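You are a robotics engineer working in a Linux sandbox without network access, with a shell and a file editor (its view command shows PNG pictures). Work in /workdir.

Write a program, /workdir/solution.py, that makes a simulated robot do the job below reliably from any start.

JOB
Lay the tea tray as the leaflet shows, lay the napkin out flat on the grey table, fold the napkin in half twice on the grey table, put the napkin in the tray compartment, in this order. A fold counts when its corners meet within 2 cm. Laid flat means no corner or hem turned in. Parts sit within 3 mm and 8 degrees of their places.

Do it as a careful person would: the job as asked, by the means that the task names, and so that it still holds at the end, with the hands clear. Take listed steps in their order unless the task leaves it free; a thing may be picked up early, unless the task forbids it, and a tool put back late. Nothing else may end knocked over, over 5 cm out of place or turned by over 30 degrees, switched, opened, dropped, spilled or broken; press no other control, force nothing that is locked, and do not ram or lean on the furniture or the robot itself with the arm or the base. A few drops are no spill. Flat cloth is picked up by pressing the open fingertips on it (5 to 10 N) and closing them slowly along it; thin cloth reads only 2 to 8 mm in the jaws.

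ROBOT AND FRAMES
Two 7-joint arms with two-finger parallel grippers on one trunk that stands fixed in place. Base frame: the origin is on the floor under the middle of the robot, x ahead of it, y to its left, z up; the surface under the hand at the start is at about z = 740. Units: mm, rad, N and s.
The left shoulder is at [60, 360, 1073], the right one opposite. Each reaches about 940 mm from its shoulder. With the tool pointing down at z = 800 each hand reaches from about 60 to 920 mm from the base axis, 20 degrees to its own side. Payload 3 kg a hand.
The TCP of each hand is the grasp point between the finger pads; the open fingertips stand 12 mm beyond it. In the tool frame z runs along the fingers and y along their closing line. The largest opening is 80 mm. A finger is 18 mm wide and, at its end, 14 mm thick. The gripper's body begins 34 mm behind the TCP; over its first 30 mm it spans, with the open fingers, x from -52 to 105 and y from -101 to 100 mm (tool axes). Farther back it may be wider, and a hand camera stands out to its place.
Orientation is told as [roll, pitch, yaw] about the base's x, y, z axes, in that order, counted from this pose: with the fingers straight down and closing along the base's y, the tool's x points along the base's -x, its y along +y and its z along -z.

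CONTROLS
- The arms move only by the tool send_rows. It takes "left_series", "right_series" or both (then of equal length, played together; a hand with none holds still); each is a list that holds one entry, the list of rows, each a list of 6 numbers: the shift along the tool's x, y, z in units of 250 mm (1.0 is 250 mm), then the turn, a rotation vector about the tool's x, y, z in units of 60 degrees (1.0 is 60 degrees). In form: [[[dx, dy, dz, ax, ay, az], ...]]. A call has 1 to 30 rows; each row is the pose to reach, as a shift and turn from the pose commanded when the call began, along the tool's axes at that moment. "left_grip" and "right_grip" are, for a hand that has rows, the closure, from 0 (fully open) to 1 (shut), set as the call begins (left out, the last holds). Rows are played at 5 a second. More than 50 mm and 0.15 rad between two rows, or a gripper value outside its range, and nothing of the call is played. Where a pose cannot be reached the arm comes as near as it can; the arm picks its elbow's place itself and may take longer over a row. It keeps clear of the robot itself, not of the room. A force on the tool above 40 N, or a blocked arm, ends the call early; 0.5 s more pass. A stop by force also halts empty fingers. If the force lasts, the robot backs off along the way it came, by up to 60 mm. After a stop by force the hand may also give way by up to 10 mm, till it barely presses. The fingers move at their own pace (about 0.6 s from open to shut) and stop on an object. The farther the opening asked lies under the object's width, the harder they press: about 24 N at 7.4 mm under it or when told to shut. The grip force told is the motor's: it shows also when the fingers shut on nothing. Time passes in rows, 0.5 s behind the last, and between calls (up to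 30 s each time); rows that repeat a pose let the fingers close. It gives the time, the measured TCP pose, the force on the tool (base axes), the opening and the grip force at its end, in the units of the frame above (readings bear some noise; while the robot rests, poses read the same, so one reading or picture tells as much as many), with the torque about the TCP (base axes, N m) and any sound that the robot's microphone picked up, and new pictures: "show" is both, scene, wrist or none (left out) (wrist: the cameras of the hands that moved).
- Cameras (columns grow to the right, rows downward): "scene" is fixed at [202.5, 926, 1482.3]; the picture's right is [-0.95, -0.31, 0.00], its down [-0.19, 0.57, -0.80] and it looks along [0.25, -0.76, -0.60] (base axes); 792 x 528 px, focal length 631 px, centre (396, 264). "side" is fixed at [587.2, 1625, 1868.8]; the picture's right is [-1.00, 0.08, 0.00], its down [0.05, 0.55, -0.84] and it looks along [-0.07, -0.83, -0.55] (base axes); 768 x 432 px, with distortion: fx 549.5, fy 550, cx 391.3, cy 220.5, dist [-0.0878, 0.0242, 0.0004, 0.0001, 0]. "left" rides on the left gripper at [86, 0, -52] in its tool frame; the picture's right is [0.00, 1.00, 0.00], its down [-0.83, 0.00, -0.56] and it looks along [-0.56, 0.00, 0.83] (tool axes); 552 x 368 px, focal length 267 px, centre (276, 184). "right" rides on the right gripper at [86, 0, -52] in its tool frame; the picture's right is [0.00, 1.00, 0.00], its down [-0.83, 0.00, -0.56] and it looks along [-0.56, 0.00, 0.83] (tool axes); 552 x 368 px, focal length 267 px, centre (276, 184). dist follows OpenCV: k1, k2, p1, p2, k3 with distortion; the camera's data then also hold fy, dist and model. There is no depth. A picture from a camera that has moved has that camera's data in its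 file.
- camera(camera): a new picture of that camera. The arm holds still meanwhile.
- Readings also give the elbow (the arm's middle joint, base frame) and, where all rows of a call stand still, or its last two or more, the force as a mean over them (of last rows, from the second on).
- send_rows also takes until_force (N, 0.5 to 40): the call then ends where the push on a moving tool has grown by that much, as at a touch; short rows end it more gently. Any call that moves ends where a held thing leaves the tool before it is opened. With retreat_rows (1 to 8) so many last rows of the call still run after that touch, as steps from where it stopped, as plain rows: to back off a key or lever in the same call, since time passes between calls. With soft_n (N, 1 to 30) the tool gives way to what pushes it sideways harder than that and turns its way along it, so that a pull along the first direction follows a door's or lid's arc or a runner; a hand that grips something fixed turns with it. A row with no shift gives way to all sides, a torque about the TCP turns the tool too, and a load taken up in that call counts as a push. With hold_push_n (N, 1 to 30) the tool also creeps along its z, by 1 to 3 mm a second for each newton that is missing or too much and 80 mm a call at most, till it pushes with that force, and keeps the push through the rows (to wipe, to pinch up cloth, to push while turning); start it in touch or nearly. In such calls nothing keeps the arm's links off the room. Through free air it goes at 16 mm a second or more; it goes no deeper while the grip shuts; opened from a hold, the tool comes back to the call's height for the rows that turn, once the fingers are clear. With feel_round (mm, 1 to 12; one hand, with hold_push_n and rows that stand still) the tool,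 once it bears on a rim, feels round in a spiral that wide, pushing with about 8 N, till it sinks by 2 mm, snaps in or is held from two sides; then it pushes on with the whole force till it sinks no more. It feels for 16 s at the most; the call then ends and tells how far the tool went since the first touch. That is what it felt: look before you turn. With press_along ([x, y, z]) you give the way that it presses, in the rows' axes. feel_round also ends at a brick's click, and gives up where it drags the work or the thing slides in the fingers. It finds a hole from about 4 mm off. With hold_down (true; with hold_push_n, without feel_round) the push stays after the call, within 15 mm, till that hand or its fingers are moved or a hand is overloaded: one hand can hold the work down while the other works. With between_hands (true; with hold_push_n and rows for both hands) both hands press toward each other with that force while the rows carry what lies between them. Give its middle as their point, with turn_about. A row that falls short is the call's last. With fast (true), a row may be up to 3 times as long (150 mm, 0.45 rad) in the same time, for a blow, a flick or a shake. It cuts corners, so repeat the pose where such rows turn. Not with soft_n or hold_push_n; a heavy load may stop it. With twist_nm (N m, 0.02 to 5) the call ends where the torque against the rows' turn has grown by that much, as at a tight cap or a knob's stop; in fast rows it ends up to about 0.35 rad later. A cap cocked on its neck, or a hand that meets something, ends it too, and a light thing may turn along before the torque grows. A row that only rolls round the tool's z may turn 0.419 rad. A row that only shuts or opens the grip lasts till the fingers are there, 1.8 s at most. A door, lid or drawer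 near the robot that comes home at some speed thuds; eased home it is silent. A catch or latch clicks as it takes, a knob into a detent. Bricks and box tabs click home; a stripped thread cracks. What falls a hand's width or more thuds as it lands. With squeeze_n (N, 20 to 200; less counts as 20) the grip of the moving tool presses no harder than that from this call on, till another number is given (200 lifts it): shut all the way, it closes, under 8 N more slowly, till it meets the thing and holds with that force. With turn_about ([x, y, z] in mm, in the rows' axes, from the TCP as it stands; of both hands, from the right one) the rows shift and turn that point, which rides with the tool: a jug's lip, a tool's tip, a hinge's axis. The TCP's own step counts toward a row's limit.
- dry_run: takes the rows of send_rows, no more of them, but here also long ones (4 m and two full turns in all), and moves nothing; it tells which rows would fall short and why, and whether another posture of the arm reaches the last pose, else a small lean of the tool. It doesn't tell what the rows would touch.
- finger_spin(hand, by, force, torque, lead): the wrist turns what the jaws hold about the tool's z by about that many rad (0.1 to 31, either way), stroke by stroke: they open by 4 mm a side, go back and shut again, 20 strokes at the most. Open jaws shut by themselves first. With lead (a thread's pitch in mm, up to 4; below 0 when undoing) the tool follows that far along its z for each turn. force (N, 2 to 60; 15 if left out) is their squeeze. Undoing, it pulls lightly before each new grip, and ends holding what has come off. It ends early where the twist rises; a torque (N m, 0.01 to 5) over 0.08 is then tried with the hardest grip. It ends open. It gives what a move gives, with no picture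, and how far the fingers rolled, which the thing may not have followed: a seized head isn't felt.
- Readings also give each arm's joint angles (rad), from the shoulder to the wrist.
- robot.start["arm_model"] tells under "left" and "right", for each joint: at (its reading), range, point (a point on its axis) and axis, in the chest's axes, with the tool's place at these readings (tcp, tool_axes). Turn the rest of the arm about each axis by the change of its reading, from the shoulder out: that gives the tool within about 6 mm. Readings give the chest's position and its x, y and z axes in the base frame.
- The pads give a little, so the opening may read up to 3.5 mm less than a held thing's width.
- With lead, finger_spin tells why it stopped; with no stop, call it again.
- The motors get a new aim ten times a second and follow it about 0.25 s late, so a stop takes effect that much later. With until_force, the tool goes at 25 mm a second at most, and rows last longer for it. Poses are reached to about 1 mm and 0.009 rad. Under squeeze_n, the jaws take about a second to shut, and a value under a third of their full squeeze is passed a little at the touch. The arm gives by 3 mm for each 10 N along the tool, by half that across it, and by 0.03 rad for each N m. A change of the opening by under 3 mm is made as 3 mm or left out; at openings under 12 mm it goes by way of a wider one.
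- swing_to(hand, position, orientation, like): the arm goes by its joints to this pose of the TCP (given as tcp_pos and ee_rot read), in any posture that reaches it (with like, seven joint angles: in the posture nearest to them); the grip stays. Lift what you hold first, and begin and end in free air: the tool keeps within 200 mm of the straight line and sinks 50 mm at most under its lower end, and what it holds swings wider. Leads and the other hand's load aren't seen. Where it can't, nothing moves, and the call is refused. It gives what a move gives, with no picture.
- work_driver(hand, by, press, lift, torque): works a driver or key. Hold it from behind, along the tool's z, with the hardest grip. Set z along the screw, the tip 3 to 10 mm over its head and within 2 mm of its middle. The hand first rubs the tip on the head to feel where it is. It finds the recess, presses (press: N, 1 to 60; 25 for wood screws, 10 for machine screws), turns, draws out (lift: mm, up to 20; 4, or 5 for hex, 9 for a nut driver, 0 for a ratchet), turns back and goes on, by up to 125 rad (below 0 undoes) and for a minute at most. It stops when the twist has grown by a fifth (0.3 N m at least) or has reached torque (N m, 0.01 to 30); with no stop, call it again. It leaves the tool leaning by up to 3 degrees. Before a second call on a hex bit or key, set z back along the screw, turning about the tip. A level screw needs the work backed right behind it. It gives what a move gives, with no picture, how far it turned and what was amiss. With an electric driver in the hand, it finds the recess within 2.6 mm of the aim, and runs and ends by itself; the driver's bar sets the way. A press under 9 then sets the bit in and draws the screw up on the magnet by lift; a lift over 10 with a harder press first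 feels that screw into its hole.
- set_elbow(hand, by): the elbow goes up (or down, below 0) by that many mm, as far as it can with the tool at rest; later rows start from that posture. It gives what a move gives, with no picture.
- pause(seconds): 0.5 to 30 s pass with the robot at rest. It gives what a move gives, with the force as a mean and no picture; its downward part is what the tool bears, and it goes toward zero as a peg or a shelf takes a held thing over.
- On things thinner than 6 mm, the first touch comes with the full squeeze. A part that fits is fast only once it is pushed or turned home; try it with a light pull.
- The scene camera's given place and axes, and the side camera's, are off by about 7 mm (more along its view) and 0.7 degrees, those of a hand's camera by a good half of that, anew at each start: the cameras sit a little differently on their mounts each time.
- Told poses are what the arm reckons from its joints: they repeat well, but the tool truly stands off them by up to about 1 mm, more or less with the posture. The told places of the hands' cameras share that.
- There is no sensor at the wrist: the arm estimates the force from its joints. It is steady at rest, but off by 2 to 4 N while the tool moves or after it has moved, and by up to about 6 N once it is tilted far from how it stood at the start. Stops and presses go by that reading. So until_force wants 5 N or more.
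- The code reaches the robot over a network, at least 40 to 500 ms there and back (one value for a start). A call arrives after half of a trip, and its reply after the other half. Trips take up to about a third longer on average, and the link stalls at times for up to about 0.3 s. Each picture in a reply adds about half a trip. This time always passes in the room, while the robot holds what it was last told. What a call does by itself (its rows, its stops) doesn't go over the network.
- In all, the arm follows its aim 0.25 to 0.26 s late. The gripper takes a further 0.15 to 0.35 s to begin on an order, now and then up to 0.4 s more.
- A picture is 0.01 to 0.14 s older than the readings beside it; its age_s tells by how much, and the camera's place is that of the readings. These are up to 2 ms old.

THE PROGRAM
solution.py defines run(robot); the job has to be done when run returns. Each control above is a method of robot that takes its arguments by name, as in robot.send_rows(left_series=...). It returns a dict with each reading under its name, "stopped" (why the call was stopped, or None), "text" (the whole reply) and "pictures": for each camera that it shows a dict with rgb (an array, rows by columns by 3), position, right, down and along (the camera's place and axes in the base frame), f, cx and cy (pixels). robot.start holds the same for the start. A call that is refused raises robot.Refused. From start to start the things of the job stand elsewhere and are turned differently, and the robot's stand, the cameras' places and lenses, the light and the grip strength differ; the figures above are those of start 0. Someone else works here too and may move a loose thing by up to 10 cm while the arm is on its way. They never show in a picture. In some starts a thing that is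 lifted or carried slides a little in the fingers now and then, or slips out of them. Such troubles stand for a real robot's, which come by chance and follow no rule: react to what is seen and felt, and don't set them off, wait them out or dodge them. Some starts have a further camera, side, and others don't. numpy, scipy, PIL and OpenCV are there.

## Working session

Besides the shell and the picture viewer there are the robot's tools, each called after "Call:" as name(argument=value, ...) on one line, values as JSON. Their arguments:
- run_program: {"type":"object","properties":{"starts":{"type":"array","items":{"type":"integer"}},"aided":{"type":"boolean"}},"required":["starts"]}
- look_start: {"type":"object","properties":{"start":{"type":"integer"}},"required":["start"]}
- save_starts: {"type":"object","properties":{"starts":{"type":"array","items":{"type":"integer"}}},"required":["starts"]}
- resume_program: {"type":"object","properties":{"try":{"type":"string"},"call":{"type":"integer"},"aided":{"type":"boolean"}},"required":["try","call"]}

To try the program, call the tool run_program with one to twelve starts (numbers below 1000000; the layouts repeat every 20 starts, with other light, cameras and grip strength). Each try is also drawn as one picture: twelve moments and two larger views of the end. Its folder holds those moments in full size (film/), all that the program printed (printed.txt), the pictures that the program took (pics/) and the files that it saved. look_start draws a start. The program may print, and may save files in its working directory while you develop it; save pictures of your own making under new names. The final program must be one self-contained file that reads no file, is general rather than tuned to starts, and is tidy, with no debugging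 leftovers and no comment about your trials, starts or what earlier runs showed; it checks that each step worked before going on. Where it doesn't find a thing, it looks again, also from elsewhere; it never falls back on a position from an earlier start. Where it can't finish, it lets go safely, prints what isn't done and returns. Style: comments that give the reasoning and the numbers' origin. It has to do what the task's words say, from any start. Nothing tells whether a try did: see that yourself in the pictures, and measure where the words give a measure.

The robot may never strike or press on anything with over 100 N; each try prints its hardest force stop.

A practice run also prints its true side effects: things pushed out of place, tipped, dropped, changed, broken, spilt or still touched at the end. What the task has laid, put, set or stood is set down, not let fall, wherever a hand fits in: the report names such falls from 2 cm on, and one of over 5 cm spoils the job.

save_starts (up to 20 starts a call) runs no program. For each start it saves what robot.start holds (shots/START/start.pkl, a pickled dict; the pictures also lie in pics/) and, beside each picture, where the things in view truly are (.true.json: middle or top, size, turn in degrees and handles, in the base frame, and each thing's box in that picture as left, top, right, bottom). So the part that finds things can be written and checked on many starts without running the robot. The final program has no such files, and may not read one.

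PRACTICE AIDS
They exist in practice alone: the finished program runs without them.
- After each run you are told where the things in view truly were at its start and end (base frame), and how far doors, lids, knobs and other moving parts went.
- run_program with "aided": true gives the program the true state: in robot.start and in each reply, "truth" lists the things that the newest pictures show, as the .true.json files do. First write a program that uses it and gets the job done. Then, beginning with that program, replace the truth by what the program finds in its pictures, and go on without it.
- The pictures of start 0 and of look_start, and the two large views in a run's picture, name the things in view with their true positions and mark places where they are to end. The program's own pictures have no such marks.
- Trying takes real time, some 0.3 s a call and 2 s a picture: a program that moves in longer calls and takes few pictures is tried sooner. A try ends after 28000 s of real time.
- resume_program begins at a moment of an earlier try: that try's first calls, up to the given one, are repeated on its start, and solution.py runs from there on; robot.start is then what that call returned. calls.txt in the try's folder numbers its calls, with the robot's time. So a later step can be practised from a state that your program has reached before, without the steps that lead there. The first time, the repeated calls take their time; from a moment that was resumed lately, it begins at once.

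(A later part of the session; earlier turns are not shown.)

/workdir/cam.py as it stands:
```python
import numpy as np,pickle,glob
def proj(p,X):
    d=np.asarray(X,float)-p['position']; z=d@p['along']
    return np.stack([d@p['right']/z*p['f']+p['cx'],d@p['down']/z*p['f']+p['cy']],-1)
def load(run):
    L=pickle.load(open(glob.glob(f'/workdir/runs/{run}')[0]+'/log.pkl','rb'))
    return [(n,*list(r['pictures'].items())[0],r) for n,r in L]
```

View /workdir/v/a.jpg

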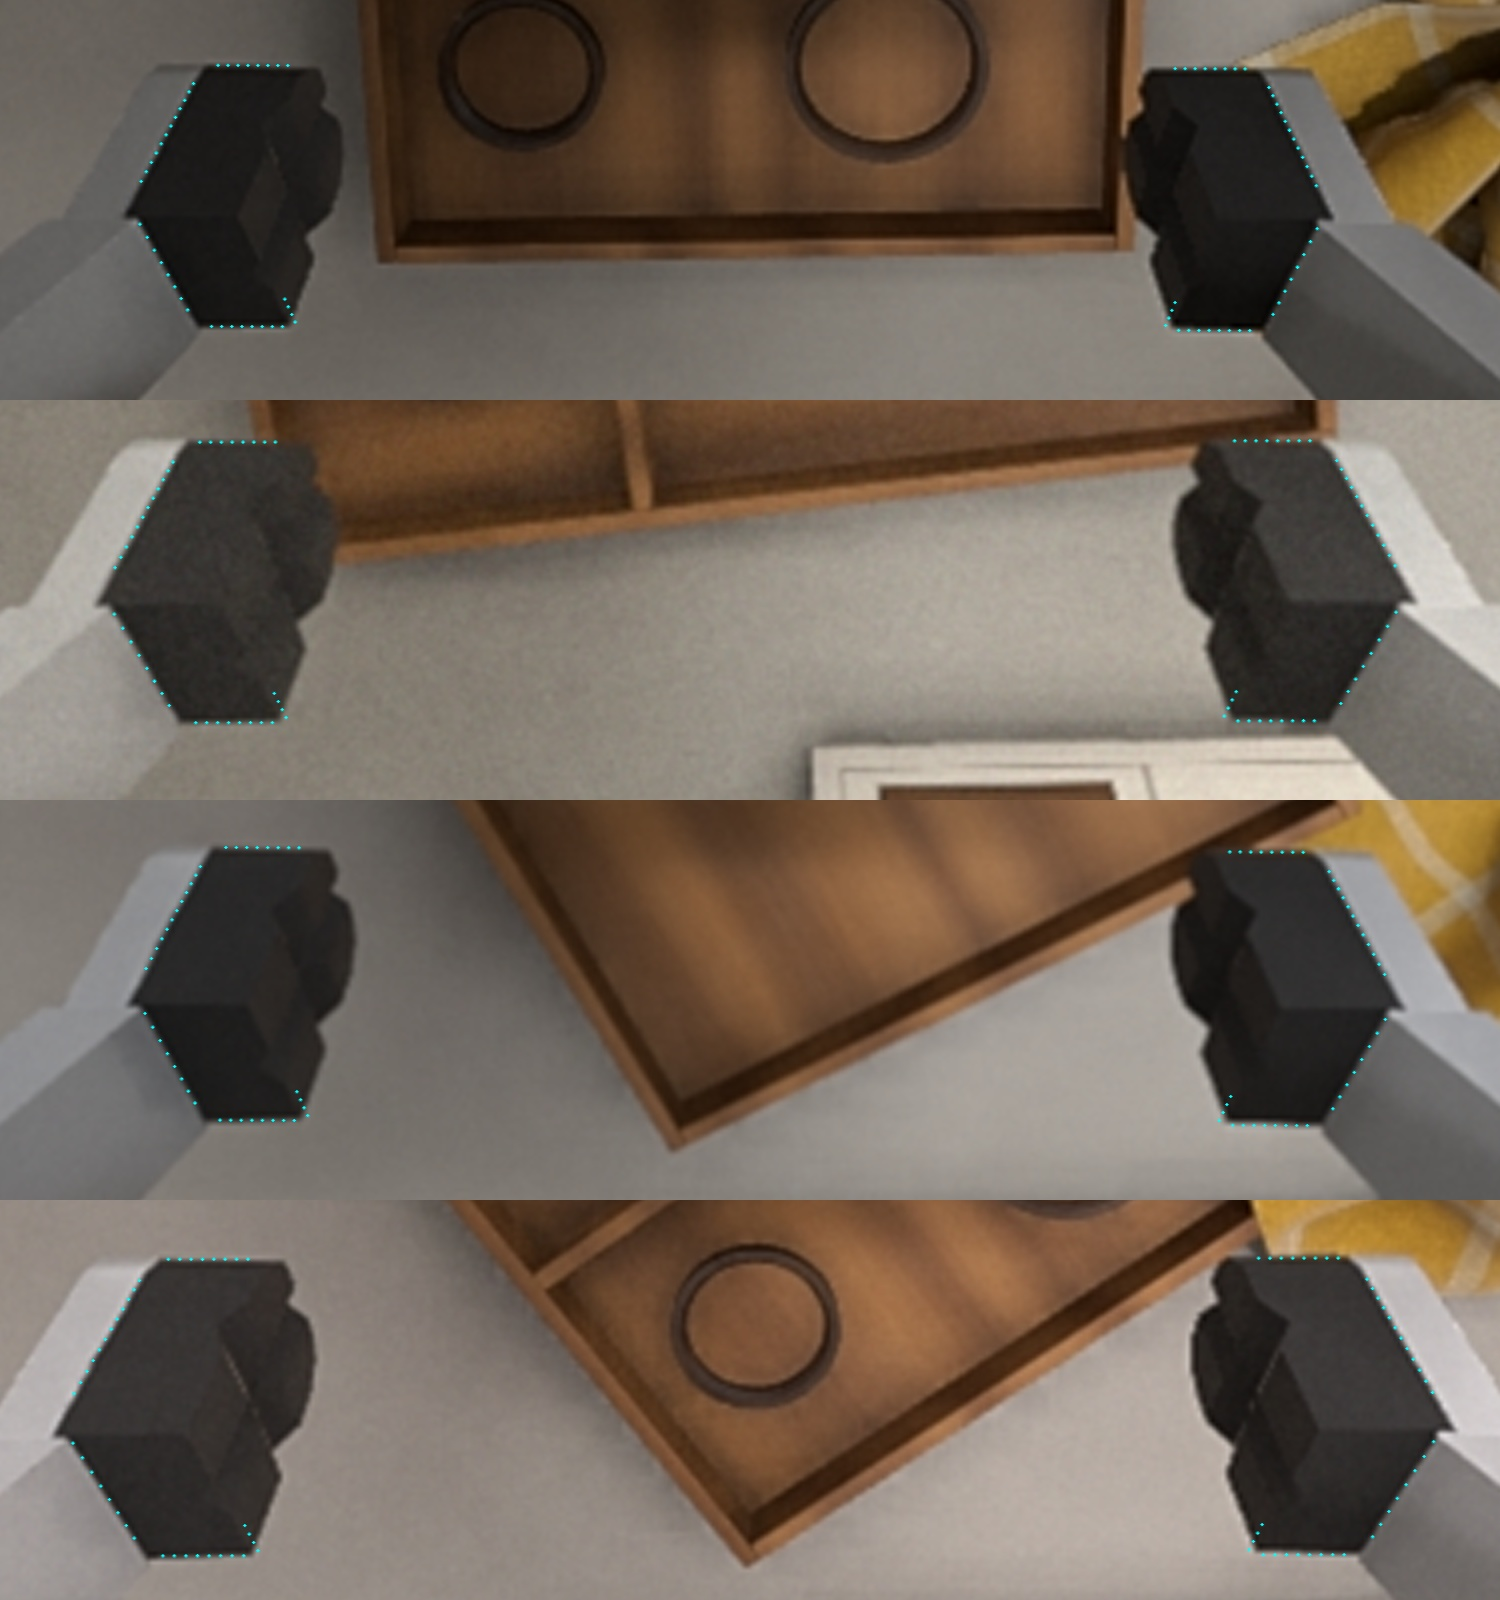

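```bash
cd /workdir && ls && ls src && wc -l src/* && cat src/core.py
```

```text
__pycache__
cam.py
lib.py
mont.py
multi.py
pics
runs
shots
show.py
solution.py
src
start0
truth.py
v
x.sh
core.py
dev.py
see.py
x0.py
x1.py
xl.py
  170 src/core.py
   49 src/dev.py
  214 src/see.py
   23 src/x0.py
   84 src/x1.py
   39 src/xl.py
  579 total
import itertools
from collections import namedtuple

import cv2
import numpy as np
from scipy import ndimage
from scipy.optimize import least_squares
from scipy.spatial.transform import Rotation

# ---------------------------------------------------------------- geometry

LEFT, RIGHT = HANDS = ("left", "right")
OTHER = {LEFT: RIGHT, RIGHT: LEFT}
SIDE = {LEFT: 1.0, RIGHT: -1.0}
UP = np.array([0.0, 0.0, 1.0])
FINGERS_DOWN = np.diag([-1.0, 1.0, -1.0])  # tool axes at roll = pitch = yaw = 0
Pose = namedtuple("Pose", "p R")


class Failed(Exception):
    """A step that cannot be completed; the text says why."""


def vec(*values):
    return np.array(values, float)


def norm(v):
    return np.linalg.norm(v, axis=-1)


def unit(v):
    return v / np.maximum(norm(v), 1e-9)[..., None]


def wrap(angle):
    return (angle + np.pi) % (2 * np.pi) - np.pi


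def heading(angle):
    return np.stack([np.cos(angle), np.sin(angle)], -1)


def bearing(v):
    return np.arctan2(v[..., 1], v[..., 0])


def across(v):
    """The level vector v turned a quarter turn to its left."""
    return np.stack([-v[..., 1], v[..., 0]], -1)


def at(xy, z):
    xy = np.asarray(xy, float)[..., :2]
    return np.concatenate([xy, np.broadcast_to(z, xy.shape[:-1])[..., None]], -1)


def turn(rotation_vector):
    return Rotation.from_rotvec(rotation_vector).as_matrix()


def tipped(lean):
    """Rotation that tips the vertical toward `lean`, by the length of `lean` in rad."""
    return turn([-lean[1], lean[0], 0.0])


def lean_of(axis):
    return unit(axis[:2]) * np.arccos(np.clip(axis[2], -1, 1))


def attitude(yaw, lean=(0.0, 0.0)):
    """Tool axes: fingers down, turned by `yaw`, then the wrist tipped toward `lean`."""
    return tipped(lean) @ turn(yaw * UP) @ FINGERS_DOWN


def shifted(pose, by):
    return Pose(pose.p + by, pose.R)


# ---------------------------------------------------------------- arms

SHOULDER = {hand: vec(60, 360 * SIDE[hand], 1073) for hand in HANDS}
# From arm_model: the wrist lies 207 mm behind the TCP, and the last joint turns
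# 2.86 rad either way from a middle that is 0.785 rad inward of the arm's bearing.
WRIST_BACK, YAW_SPAN, YAW_MIDDLE = 207.0, 2.86, 0.785
TIP = 12.0  # fingertips beyond the TCP


def yaw_and_lean(hand, pose):
    """Inverse of attitude(), with the yaw unwrapped into the last joint's range.

    Also gives how far that yaw is from the middle of the range.
    """
    lean = lean_of(-pose.R[:, 2])
    yaw = bearing((tipped(lean).T @ pose.R @ FINGERS_DOWN)[:, 0])
    wrist = pose.p - WRIST_BACK * pose.R[:, 2]
    middle = bearing(wrist - SHOULDER[hand]) - SIDE[hand] * YAW_MIDDLE
    return middle + wrap(yaw - middle), lean, abs(wrap(yaw - middle))


def between(hand, a, b, shares):
    """Poses part of the way from a to b, turning the way round that the last joint allows."""
    (yaw_a, lean_a, _), (yaw_b, lean_b, _) = yaw_and_lean(hand, a), yaw_and_lean(hand, b)
    return [Pose(a.p + s * (b.p - a.p), attitude(yaw_a + s * (yaw_b - yaw_a), lean_a + s * (lean_b - lean_a)))
            for s in shares]


def rows_needed(hand, a, b, step):
    (yaw_a, lean_a, _), (yaw_b, lean_b, _) = yaw_and_lean(hand, a), yaw_and_lean(hand, b)
    angle = np.hypot(abs(yaw_b - yaw_a) + 0.4 * norm(lean_b - lean_a), norm(lean_b - lean_a))
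    return int(max(norm(b.p - a.p) / step, angle / 0.14)) + 1  # a row may turn 0.15 rad


class Arms:
    """Moves the two hands through poses given in the base frame."""

    def __init__(self, robot):
        self.robot = robot
        self.reading = robot.start

    def pose(self, hand):
        R = Rotation.from_euler("xyz", self.reading[hand + "_ee_rot"]).as_matrix() @ FINGERS_DOWN
        return Pose(vec(*self.reading[hand + "_tcp_pos"]), R)

    def width(self, hand):
        return self.reading[hand + "_width"]

    def force(self, hand):
        return vec(*self.reading.get(hand + "_mean force", self.reading[hand + "_force"]))

    def series(self, paths):
        arguments = {}
        for hand, path in paths.items():
            now = self.pose(hand)
            arguments[hand + "_series"] = [[
                [*(now.R.T @ (pose.p - now.p) / 250),
                 *(Rotation.from_matrix(now.R.T @ pose.R).as_rotvec() / (np.pi / 3))] for pose in path]]
        return arguments

    def play(self, paths, opening=None, **options):
        """One call of send_rows. True if it was neither stopped nor fell short."""
        arguments = self.series(paths)
        if opening is not None:
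            arguments.update({hand + "_grip": float(np.clip(1 - opening / 80, 0, 1)) for hand in paths})
        self.reading = self.robot.send_rows(**arguments, **options)
        return self.reading["stopped"] is None and not any("out of reach" in key for key in self.reading)

    def trace(self, goals, step):
        """Rows through each hand's waypoints; the hands pass their waypoints together."""
        goals = {hand: [goal] if isinstance(goal, Pose) else list(goal) for hand, goal in goals.items()}
        paths = {hand: [self.pose(hand)] for hand in goals}
        for leg in zip(*goals.values()):
            count = max(rows_needed(hand, paths[hand][-1], goal, step) for hand, goal in zip(goals, leg))
            for hand, goal in zip(goals, leg):
                paths[hand] += between(hand, paths[hand][-1], goal, np.arange(1, count + 1) / count)
        return {hand: path[1:] for hand, path in paths.items()}

    def move(self, goals, step=47.0, opening=None, **options):
        """Straight moves of `step` mm a row (50 allowed), in calls of 30 rows."""
        paths = self.trace(goals, step)
        for first in range(0, len(next(iter(paths.values()))), 30):
            if not self.play({hand: path[first:first + 30] for hand, path in paths.items()}, opening, **options):
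                return False
        return True

    def shift(self, hands, by, **options):
        return self.move({hand: shifted(self.pose(hand), by) for hand in hands}, **options)

    def rest(self, hands, rows, **options):
        return self.play({hand: [self.pose(hand)] * rows for hand in hands}, **options)
```

```bash
cd /workdir && cat src/see.py && cat src/dev.py src/xl.py x.sh lib.py
```

```text
# ---------------------------------------------------------------- pictures

# The hand camera as told: its place in the tool frame, and its right, down and viewing axes.
CAMERA_PITCH = 0.596
CAMERA = Pose(vec(86, 0, -52), turn([0, -CAMERA_PITCH, 0]) @ turn(np.pi / 2 * UP))
LIGHT, WARM, RED, GREEN, ANY = range(5)  # what falls off across an edge; ANY is light, either way


def apply(pose, points):
    return points @ pose.R.T + pose.p


def local(pose, points):
    return (points - pose.p) @ pose.R


def compose(a, b):
    return Pose(apply(a, b.p), a.R @ b.R)


def inverse(pose):
    return Pose(-pose.p @ pose.R, pose.R.T)


def nudged(pose, change):
    """The pose shifted and turned by six numbers along its own axes."""
    return compose(pose, Pose(change[:3], turn(change[3:])))


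def box(*spans):
    return np.array(list(itertools.product(*spans)), float)


def sample(image, pixels, outside=0.0):
    flat = pixels.reshape(-1, 2)[:, ::-1].T
    return ndimage.map_coordinates(image, flat, np.float32, order=1, cval=outside).reshape(pixels.shape[:-1])


def disc(radius):
    return cv2.getStructuringElement(cv2.MORPH_ELLIPSE, (2 * radius + 1,) * 2)


def grown(mask, by):
    operation = cv2.dilate if by > 0 else cv2.erode
    return operation(mask.astype(np.uint8), disc(abs(by))) > 0


def white_balanced(rgb):
    """Takes the colour cast out: the commonest nearly grey colour is the grey table."""
    image = cv2.GaussianBlur(rgb.astype(np.float32), (0, 0), 0.7) + 1
    pixels = image[::4, ::4].reshape(-1, 3)
    tints = np.log(pixels / pixels[:, 1:2])[pixels[:, 1] >= np.percentile(pixels[:, 1], 25)]
    cast = vec(0.04, 0, -0.04)
    for reach in (0.25, 0.12, 0.06):
        near = norm(tints - cast) < reach
        if near.mean() > 0.03:
            cast = np.median(tints[near], 0)
    return image / np.exp(cast).astype(np.float32)


class View:
    """A hand camera's picture, with its colours sorted and its pose corrected by `mount`."""

    def __init__(self, picture, mount, opening):
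        axes = np.column_stack([picture["right"], picture["down"], picture["along"]])
        self.told = Pose(vec(*picture["position"]), Rotation.from_matrix(axes).as_matrix())
        self.tool = compose(self.told, inverse(CAMERA))
        self.camera = nudged(self.told, mount)
        self.focal, self.centre = picture["f"], vec(picture["cx"], picture["cy"]) - 0.5
        r, g, b = cv2.split(white_balanced(picture["rgb"]))
        light = (r + g + b) / 3
        self.channels = (light, r - b, r - g, g - r, light)
        self.shape = light.shape
        # Between red (0) and yellow (1), clay lies at 0.2, the tray's wood at 0.44 and the napkin at 0.67.
        self.hue = (g - b) / np.maximum(r - b, 1)
        self.saturation = (r - b) / (r + 12)
        self.greenness = (g - r) / (g + 12)
        self.clear = np.ones(self.shape, bool)
        for side in (-1, 1):
            inner = side * (opening / 2 - 1)
            self.hide(apply(self.tool, box((-10, 10), (inner, inner + side * 16), (-13, 13))))
            self.hide(apply(self.tool, np.vstack([box((-11, 11), (inner + side * 8, inner + side * 18), [-11]),
                                                  box((-15, 15), (inner + side * 20, inner + side * 50), [-50])])))

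    def project(self, points, camera=None):
        seen = local(camera or self.camera, points)
        return self.centre + self.focal * seen[..., :2] / np.maximum(seen[..., 2:], 5.0)

    def on_level(self, pixels, z):
        rays = at((pixels - self.centre) / self.focal, 1.0) @ self.camera.R.T
        return self.camera.p + rays * (z - self.camera.p[2]) / np.minimum(rays[..., 2:], -0.02)

    def covered_by(self, points):
        mask = np.zeros(self.shape, np.uint8)
        cv2.fillConvexPoly(mask, cv2.convexHull(np.round(self.project(points)).astype(np.int32)), 1)
        return mask > 0

    def hide(self, points):
        self.clear &= ~grown(self.covered_by(points), 3)

    def shows(self, points):
        return sample(self.clear, self.project(points)) > 0.99

    def colour(self, name):
        if name == "green":
            return self.clear & (self.greenness > 0.09)
        if name == "black":
            surround = cv2.morphologyEx(self.channels[LIGHT], cv2.MORPH_CLOSE, np.ones((121, 121), np.uint8))
            return self.clear & (self.channels[LIGHT] < 0.55 * surround) & (self.saturation < 0.25) & (self.greenness < 0.06)
        low, high, least = {"clay": (-0.2, 0.32, 0.3), "wood": (0.32, 0.55, 0.27), "yellow": (0.55, 0.95, 0.2)}[name]
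        return self.clear & (self.hue > low) & (self.hue < high) & (self.saturation > least)


# ---------------------------------------------------------------- fitting models to edges

# Points of a model's edges in its own frame, for each the direction in the picture
# in which its channel falls off, and that channel.
Edges = namedtuple("Edges", "points normals channel")


def edges_of(view, pose, points, tangents, outward, channel):
    """Edges from points along curves; `outward` tells the side on which the channel is lower."""
    pixels, ahead, out = (view.project(apply(pose, p)) for p in (points, points + tangents, points + outward))
    normals = across(unit(ahead - pixels))
    return Edges(points, normals * np.sign(np.sum(normals * (out - pixels), -1))[:, None], channel)


def line_edges(view, pose, a, b, outward, channel, count):
    points = a + np.linspace(0.06, 0.94, count)[:, None] * (b - a)
    return edges_of(view, pose, points, unit(b - a), outward, channel)


def circle(radius, z, count=48):
    return at(radius * heading(np.arange(count) * 2 * np.pi / count), z)


def circle_edges(view, pose, centre, radius, outward, channel):
    spokes = circle(1.0, 0.0, 36)
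    return edges_of(view, pose, centre + radius * spokes, np.cross(UP, spokes), outward * spokes, channel)


def fall_off(view, edges, pixels, offsets):
    """How steeply the edges' channel falls at each of `offsets` along the normals, and if that is in view."""
    spots = pixels[..., None, :] + offsets[:, None] * edges.normals[:, None, :]
    half = 0.75 * edges.normals[:, None, :]
    image = view.channels[edges.channel]
    fall = sample(image, spots - half, np.nan) - sample(image, spots + half, np.nan)
    visible = np.isfinite(fall) & (sample(view.clear, spots) > 0.5)
    fall = np.where(visible, fall, 0.0)
    return (abs(fall) if edges.channel == ANY else fall), visible


def find_edges(view, pose, edges, reach):
    """The nearest clear edge within `reach` px of each model point: its pixel and a weight."""
    pixels = view.project(apply(pose, edges.points))
    offsets = np.arange(-reach - 0.5, reach + 0.6, 0.5)
    fall, visible = fall_off(view, edges, pixels, offsets)
    before, here, after = fall[:, :-2], fall[:, 1:-1], fall[:, 2:]
    peaks = (here > before) & (here >= after) & visible[:, :-2] & visible[:, 2:]
    merit = np.where(peaks, np.sqrt(np.maximum(here, 0)) * np.exp(-0.7 * (offsets[1:-1] / reach) ** 2), 0)
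    best = np.arange(len(pixels)), merit.argmax(1)
    between_samples = 0.25 * (before[best] - after[best]) / np.minimum((before - 2 * here + after)[best], -1e-6)
    found = pixels + (offsets[1:-1][best[1]] + np.clip(between_samples, -0.25, 0.25))[:, None] * edges.normals
    # Grain makes steps of up to 2 grey levels.
    return found, np.clip((here[best] - 2) / 5, 0, 1) * (merit[best] > 0) * visible[:, len(offsets) // 2]


def edge_misfit(views, poses, model, reach):
    """Matches a model to each view; gives a function from new poses and cameras to the misses in px."""
    matches = []
    for view, pose in zip(views, poses):
        groups = [(edges.points, edges.normals, *find_edges(view, pose, edges, reach)) for edges in model(view, pose)]
        matches.append([np.concatenate(column) for column in zip(*groups)])

    def misses(new_poses, cameras):
        return np.concatenate([
            weight * np.sum((view.project(apply(pose, points), camera) - found) * normals, -1)
            for view, pose, camera, (points, normals, found, weight) in zip(views, new_poses, cameras, matches)])
    return misses


def solve(misses, start, spread, reach):
    """Robust least squares of `misses`, with each unknown expected within its `spread` of zero."""
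    softness = 0.2 + 0.2 * reach

    def cost(x):
        miss = misses(x * spread) / softness
        return np.concatenate([softness * np.sign(miss) * np.sqrt(np.log1p(miss ** 2)), x])
    return least_squares(cost, start / spread, method="lm", max_nfev=25 * len(start), ftol=1e-5).x * spread


def fit(views, pose, model, spread, reaches):
    """The pose near `pose` at which the model's edges lie on those of the pictures."""
    change = np.zeros(6)
    for reach in reaches:
        misses = edge_misfit(views, [nudged(pose, change)] * len(views), model, reach)
        change = solve(lambda x: misses([nudged(pose, x)] * len(views), [view.camera for view in views]),
                       change, spread, reach)
    return nudged(pose, change)


def agreement(views, pose, model):
    """The share of the model's visible edges that the pictures bear out, and the share that is visible."""
    borne, shown = [], []
    for view in views:
        for edges in model(view, pose):
            points = apply(pose, edges.points)
            found, weight = find_edges(view, pose, edges, 3)
            borne.append(weight * (norm(found - view.project(points)) < 1.3))
            shown.append(view.shows(points))
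    borne, shown = np.concatenate(borne), np.concatenate(shown)
    return borne[shown].sum() / max(shown.sum(), 20), shown.mean()

# ---- dev harness
import pickle as _pk, time as _tm, traceback as _tb
np.set_printoptions(suppress=True,precision=1,linewidth=220)
_out=open('out.txt','w')
def dbg(*a):
    _out.write(' '.join(('%.3g'%x if abs(x)<100 else '%.1f'%x) if isinstance(x,(float,np.floating)) else str(x) for x in a)+'\n'); _out.flush()
class Spy:
    def __init__(s,robot):
        s._r=robot; s.Refused=robot.Refused; s.log=[]; s.n=0; s.tag=''; s.truth={}
        s.start=robot.start
        if 'left_tcp_pos' not in s.start: s.start=robot.pause(seconds=0.5); s.n+=1
        s.state=s.start; s._t(s.start); s.t0=_tm.time(); s.tl=_tm.process_time()
    def _t(s,r):
        for t in r.get('truth') or []: s.truth[t['name']]=t
    def __getattr__(s,name):
        f=getattr(s._r,name)
        def g(**k):
            cpu=_tm.process_time()-s.tl
            try: r=f(**k)
            except s.Refused as e:
                s.n+=1; dbg('  #%d'%s.n,name,'REFUSED',str(e)[:300]); s.tl=_tm.process_time(); raise
            s.n+=1; s._t(r)
            if 'clock' in r: s.state={a:b for a,b in r.items() if a not in('pictures','truth','text')}
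            txt=''
            if 'clock' in r:
                for h in HANDS:
                    if h+'_series' in k or k.get('hand')==h or name=='pause':
                        txt+=' %s%s%s w%.1f F%s'%(h[0].upper(),np.round(r[h+'_tcp_pos'],1).tolist(),np.round(r[h+'_ee_rot'],2).tolist(),r[h+'_width'],r.get(h+'_mean force',r[h+'_force']))
                txt=txt.replace(', ',',')+' t%.1f'%r['clock']
            ex={a:b for a,b in k.items() if 'series' not in a and a not in('position','orientation')}
            bad={a:b for a,b in r.items() if 'reach' in a or 'short' in a or 'sound' in a or 'heard' in a or 'micro' in a}
            dbg('  #%d'%s.n,name,ex or '',txt,r['stopped'] or '',bad or '','rt%.0f'%(_tm.time()-s.t0),'cpu%.1f'%cpu if cpu>.5 else '')
            for c,p in (r.get('pictures') or {}).items():
                s.log.append(('#%d %s'%(s.n,s.tag),{'pictures':{c:p},'state':s.state,'truth':r.get('truth')}))
            s.tl=_tm.process_time()
            return r
        return g
    def nap(s):
        t=s.truth['napkin']; c=np.array(t['own_corners'])
        dbg('NAP',c.astype(int).tolist(),t['lies_open'],t['top_z'],norm(c-np.roll(c,-1,0)),{k:v for k,v in t.items() if k not in('name','centre','corners','own_corners','lies_open','top_z','box')} or ''); return c
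_run=run
def run(robot):
    global SPY
    SPY=Spy(robot)
    try: _run(SPY)
    except Exception:
        dbg(_tb.format_exc()); print(_tb.format_exc()[-400:])
    finally: _pk.dump(SPY.log,open('log.pkl','wb'))

def look(a,h,tag=''):
    SPY.tag=tag; r=a.robot.camera(camera=h); SPY.tag=''; return r
def eye(target,dist,yaw,tilt=0):
    R=attitude(yaw,(0.596-tilt)*heading(yaw)); al=R@vec(-.5614,0,.8275)
    return Pose(np.array(target,float)-al*dist-R@vec(86,0,-52),R)
def press(a,h,push=8):
    for k in range(3):
        a.rest([h],4,hold_push_n=push)
        if a.force(h)[2]>push-1.5: break
def pinch(a,G,w,push=8,pics=True):
    a.move({h:Pose(at(g.p,800),g.R) for h,g in G.items()},opening=w)
    a.move({h:Pose(at(g.p,757),g.R) for h,g in G.items()})
    for h in G:
        press(a,h,push)
        if pics: look(a,h,'pressed')
    a.rest(list(G),2,opening=0,hold_push_n=push)
    for h in G:
        if pics: look(a,h,'shut %.1f'%a.width(h))
def top(a,m,h=LEFT,d=360):
    a.move({h:eye(at(m,740),d,0)},opening=80); look(a,h,'top'); return SPY.nap()
def down(a,h,xy,R,push,w=0,**k):
    a.move({h:[Pose(at(xy,800),R),Pose(at(xy,757),R)]},opening=w)
    for i in range(3):
        a.rest([h],3,hold_push_n=push,**k)
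        if a.force(h)[2]>push-1.5: break
def pinch(a,G,w,push=8,pics=True,z0=753.6):
    dz={h:(12*abs(g.R[2,2])+9*abs(g.R[2,0])-12) for h,g in G.items()}
    a.move({h:[Pose(at(g.p,800),g.R),Pose(at(g.p,z0+4+dz[h]),g.R)] for h,g in G.items()},opening=w)
    a.move({h:Pose(at(g.p,z0-2+dz[h]),g.R) for h,g in G.items()},step=2)
    a.rest(list(G),3,hold_push_n=push)
    for h in G:
        if a.force(h)[2]<push-2.5: press(a,h,push)
        if pics: look(a,h,'pressed')
    a.rest(list(G),2,opening=0,hold_push_n=push)
    for h in G:
        if pics: look(a,h,'shut %.1f'%a.width(h))
def dry(a,G):
    r=a.robot.dry_run(**a.series({h:g if isinstance(g,list) else [g] for h,g in G.items()})); return not any('short' in k for k in r)
#!/bin/bash
# usage: x.sh < experiment ; builds solution.py from core + helpers + experiment + harness
cat src/core.py src/xl.py - src/dev.py > solution.py && python3 -m py_compile solution.py
# dev: load the src modules into one namespace
import os,glob,pickle
def dbg(*a): pass
for _f in ('core','see','things','cloth_eye','room','job','parts','cloth'):
    if os.path.exists(f'/workdir/src/{_f}.py'): exec(compile(open(f'/workdir/src/{_f}.py').read(),_f+'.py','exec'))
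from cam import load
from mont import mont
from truth import truth
np.set_printoptions(suppress=True,precision=2,linewidth=220)
def draw(pic,view,items,scale=2,crop=None):
    im=cv2.resize(pic['rgb'],None,fx=scale,fy=scale,interpolation=cv2.INTER_CUBIC)
    for pose,model in items:
        for e in model(view,pose):
            for u in view.project(apply(pose,e.points)):
                if abs(u).max()<2000: cv2.circle(im,tuple(np.round(((u+.5)*scale-.5)*16).astype(int)),16,(0,255,255),-1,cv2.LINE_AA,4)
    return im
```

```bash
cd /workdir; cat cam.py truth.py show.py mont.py; cat /tmp/t2.py /tmp/t3.py
```

```text
import numpy as np,pickle,glob
def proj(p,X):
    d=np.asarray(X,float)-p['position']; z=d@p['along']
    return np.stack([d@p['right']/z*p['f']+p['cx'],d@p['down']/z*p['f']+p['cy']],-1)
def load(run):
    L=pickle.load(open(glob.glob(f'/workdir/runs/{run}')[0]+'/log.pkl','rb'))
    return [(n,*list(r['pictures'].items())[0],r) for n,r in L]
import json,glob
def truth(i):
    T={}
    for f in sorted(glob.glob(f'/workdir/shots/{i}/pics/*.true.json')):
        for t in json.load(open(f))['things']: T[t['name']]=t
    return T
import sys,pickle,glob
from mont import *
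d=sorted(glob.glob('/workdir/runs/'+sys.argv[1]+'*'))[-1]
L=pickle.load(open(d+'/log.pkl','rb'))
sel=eval('list(range(len(L)))['+sys.argv[2]+']') if len(sys.argv)>2 and ':' in sys.argv[2] else (eval('['+sys.argv[2]+']') if len(sys.argv)>2 else range(len(L)))
ims=[];lab=[]
for k in sel:
    n,r=L[k];c,p=list(r['pictures'].items())[0];im=p['rgb']
    if c in('left','right'):im=im[::-1,::-1]
    else: im=cv2.resize(im,(552,368),interpolation=cv2.INTER_AREA)
    ims.append(np.ascontiguousarray(im));lab.append(f'{k} {c} {n}')
mont(ims,int(sys.argv[3]) if len(sys.argv)>3 else 3,'v/a.jpg',float(sys.argv[4]) if len(sys.argv)>4 else 1,lab)
import cv2,numpy as np
def mont(ims,cols,out,scale=1.0,labels=None):
    ims=[cv2.resize(i,None,fx=scale,fy=scale,interpolation=cv2.INTER_AREA if scale<1 else cv2.INTER_CUBIC) for i in ims]
    h=max(i.shape[0] for i in ims);w=max(i.shape[1] for i in ims)
    rows=(len(ims)+cols-1)//cols
    M=np.zeros((rows*h,cols*w,3),np.uint8)
    for k,i in enumerate(ims):
        if i.ndim==2:i=np.dstack([i]*3)
        i=i.copy()
        if labels is not None: cv2.putText(i,str(labels[k]),(4,16),0,0.55,(0,255,255),2)
        M[k//cols*h:k//cols*h+i.shape[0],k%cols*w:k%cols*w+i.shape[1]]=i
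    cv2.imwrite(out,M[:,:,::-1])
import sys; sys.path.insert(0,'/workdir')
from lib import *
def tray_model(D):
    def m(view,pose):
        eye=local(pose,view.camera.p); E=[]
        for o in circle(1.0,0.0,4).round():
            s=np.cross(UP,o); half=vec(120,162,0); far=abs(o)@half; long=abs(s)@half
            mid=o*far+UP*(24 if eye@o<far else 0)
            E.append(line_edges(view,pose,mid-s*long,mid+s*long,o,WARM,16))
            if eye@o<far-40:
                mid=o*(far-D[0])+UP*24
                E.append(line_edges(view,pose,mid-s*long,mid+s*long,-o,LIGHT,16))
        for c,r in ((vec(D[1],D[2],D[7]),D[3]),(vec(D[4],D[5],D[7]),D[6])):
            E.append(circle_edges(view,pose,c,r-D[8],1,WARM)); E.append(circle_edges(view,pose,c,r+D[8],-1,WARM))
        return E
    return m
def pad_model(D,w=80):
    def m(view,pose):
        E=[]
        for s in (-1,1):
            i,o=s*(w/2+D[0]),s*(w/2+D[1]); o2=s*(w/2+D[5])
            P=[vec(D[2],i,D[3]),vec(D[2],o2,D[3]),vec(D[2],o,D[4]),vec(-D[2],o,D[4]),vec(-D[2],i,D[4]),vec(-4,i,D[4])]
            c=vec(3,s*(w/2+4),-3)
            for a,b,n in zip(P,P[1:],(8,12,8,8,4)): E.append(line_edges(view,pose,a+(b-a)*.1,b-(b-a)*.1,(c-(a+b)/2)*.1,LIGHT,n))
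        return E
    return m
if __name__=='__main__':
  DT=vec(5.8,-42.7,104.3,30.3,74.5,104.1,24.25,10.8,2.86)
  DP=vec(0,8.7,9,8,-7,8.7)
  S={}
  for s in (0,1,2,3,4,5,7,11,12,13,14,16):
    L=load('016_start%d'%s); t=truth(s)['tea tray']; T=Pose(at(t['centre'],740),turn(np.radians(t['yaw'])*UP))
    V=[View(L[k][2],np.zeros(6),80) for k in (1,4,14,15,16,17)]
    for v in V: v.clear=grown(v.clear,-10)
    S[s]=[V,T,np.zeros(12)]
  sp=vec(3,3,.01,1e-5,1e-5,.02,4,4,6,.007,.007,.007)
  for it in range(3):
    J=[];Rr=[]
    for s,(V,T,x) in S.items():
        for reach in ((10,7,4,2) if it==0 else (2,)):
            for v in V: v.camera=nudged(v.told,x[6:])
            ms=edge_misfit(V,[nudged(T,x[:6])]*len(V),tray_model(DT),reach)
            f=lambda x:ms([nudged(T,x[:6])]*len(V),[nudged(v.told,x[6:]) for v in V])
            x=solve(f,x,sp,reach)
        for v in V: v.camera=nudged(v.told,x[6:])
        S[s][2]=x; r=f(x)
        if it==2: print(s,x[:2],np.degrees(x[5]).round(2),x[6:9],np.degrees(x[9:]),np.median(abs(r[r!=0])).round(2),agreement(V,nudged(T,x[:6]),tray_model(DT)))
    M=[(v,nudged(T,x[:6]),[(e,*find_edges(v,nudged(T,x[:6]),e,2)) for e in tray_model(DT)(v,nudged(T,x[:6]))]) for V,T,x in S.values() for v in V]
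    def g(D): return np.concatenate([w*np.sum((v.project(apply(P,e2.points))-fd)*e.normals,-1) for v,P,m in M for e2,(e,fd,w) in zip(tray_model(D)(v,P),m)])
    DT=least_squares(g,DT,loss='cauchy',f_scale=.5,max_nfev=5).x; print(DT)
  for it,reach in enumerate((8,5,3,2,2)):
    M=[]
    for V,T,x in S.values():
        for v in V[:3]:
            v.clear[:]=True; M.append((v,v.tool,[(e,*find_edges(v,v.tool,e,reach)) for e in pad_model(DP)(v,v.tool)]))
    def g(D): return np.concatenate([w*np.sum((v.project(apply(P,e2.points))-fd)*e.normals,-1) for v,P,m in M for e2,(e,fd,w) in zip(pad_model(D)(v,P),m)])
    DP=least_squares(g,DP,loss='cauchy',f_scale=1.5,max_nfev=5).x; r=g(DP); print(DP,np.median(abs(r[r!=0])))
  pickle.dump({s:(T,x) for s,(V,T,x) in S.items()},open('/tmp/cal.pkl','wb'))
  ims=[]
  for s in (0,3,11,12):
    V,T,x=S[s]; ims.append(draw(load('016_start%d'%s)[14][2],V[2],[(nudged(T,x[:6]),tray_model(DT)),(V[2].tool,pad_model(DP))],1.8))
  mont(ims,2,'v/a.jpg')
import sys; sys.path.insert(0,'/tmp')
from t2 import *
C=pickle.load(open('/tmp/cal.pkl','rb'))
S=[]
for s,(T,x) in C.items():
    L=load('016_start%d'%s)
    V=[View(L[k][2],x[6:],80) for k in (1,4,14)]
    for v in V: v.clear[:]=True
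    S.append(V)
X=np.r_[0,8.7,9,8,-7,8.7,np.zeros(36)]
P=lambda v,X,i:nudged(v.tool,np.r_[X[6+3*i:9+3*i],0,0,0])
for reach in (8,5,3,2,2):
    M=[(v,i,[(e,*find_edges(v,P(v,X,i),e,reach)) for e in pad_model(X)(v,P(v,X,i))]) for i,V in enumerate(S) for v in V]
    def g(X): return np.concatenate([w*np.sum((v.project(apply(P(v,X,i),e2.points))-fd)*e.normals,-1) for v,i,m in M for e2,(e,fd,w) in zip(pad_model(X)(v,v.tool),m)]+[X[6:]*.3])
    X=least_squares(g,X,loss='soft_l1',f_scale=.7,max_nfev=4).x; r=g(X); print(X[:6],np.median(abs(r[r!=0])))
print(X[6:].reshape(-1,3).T)
ims=[draw(load('016_start%d'%s)[14][2],S[i][2],[(P(S[i][2],X,i),pad_model(X))],4)[1000:1400,350:1850] for i,s in enumerate(C) if s in (0,3,11,12)]
mont(ims,1,'v/a.jpg')
```

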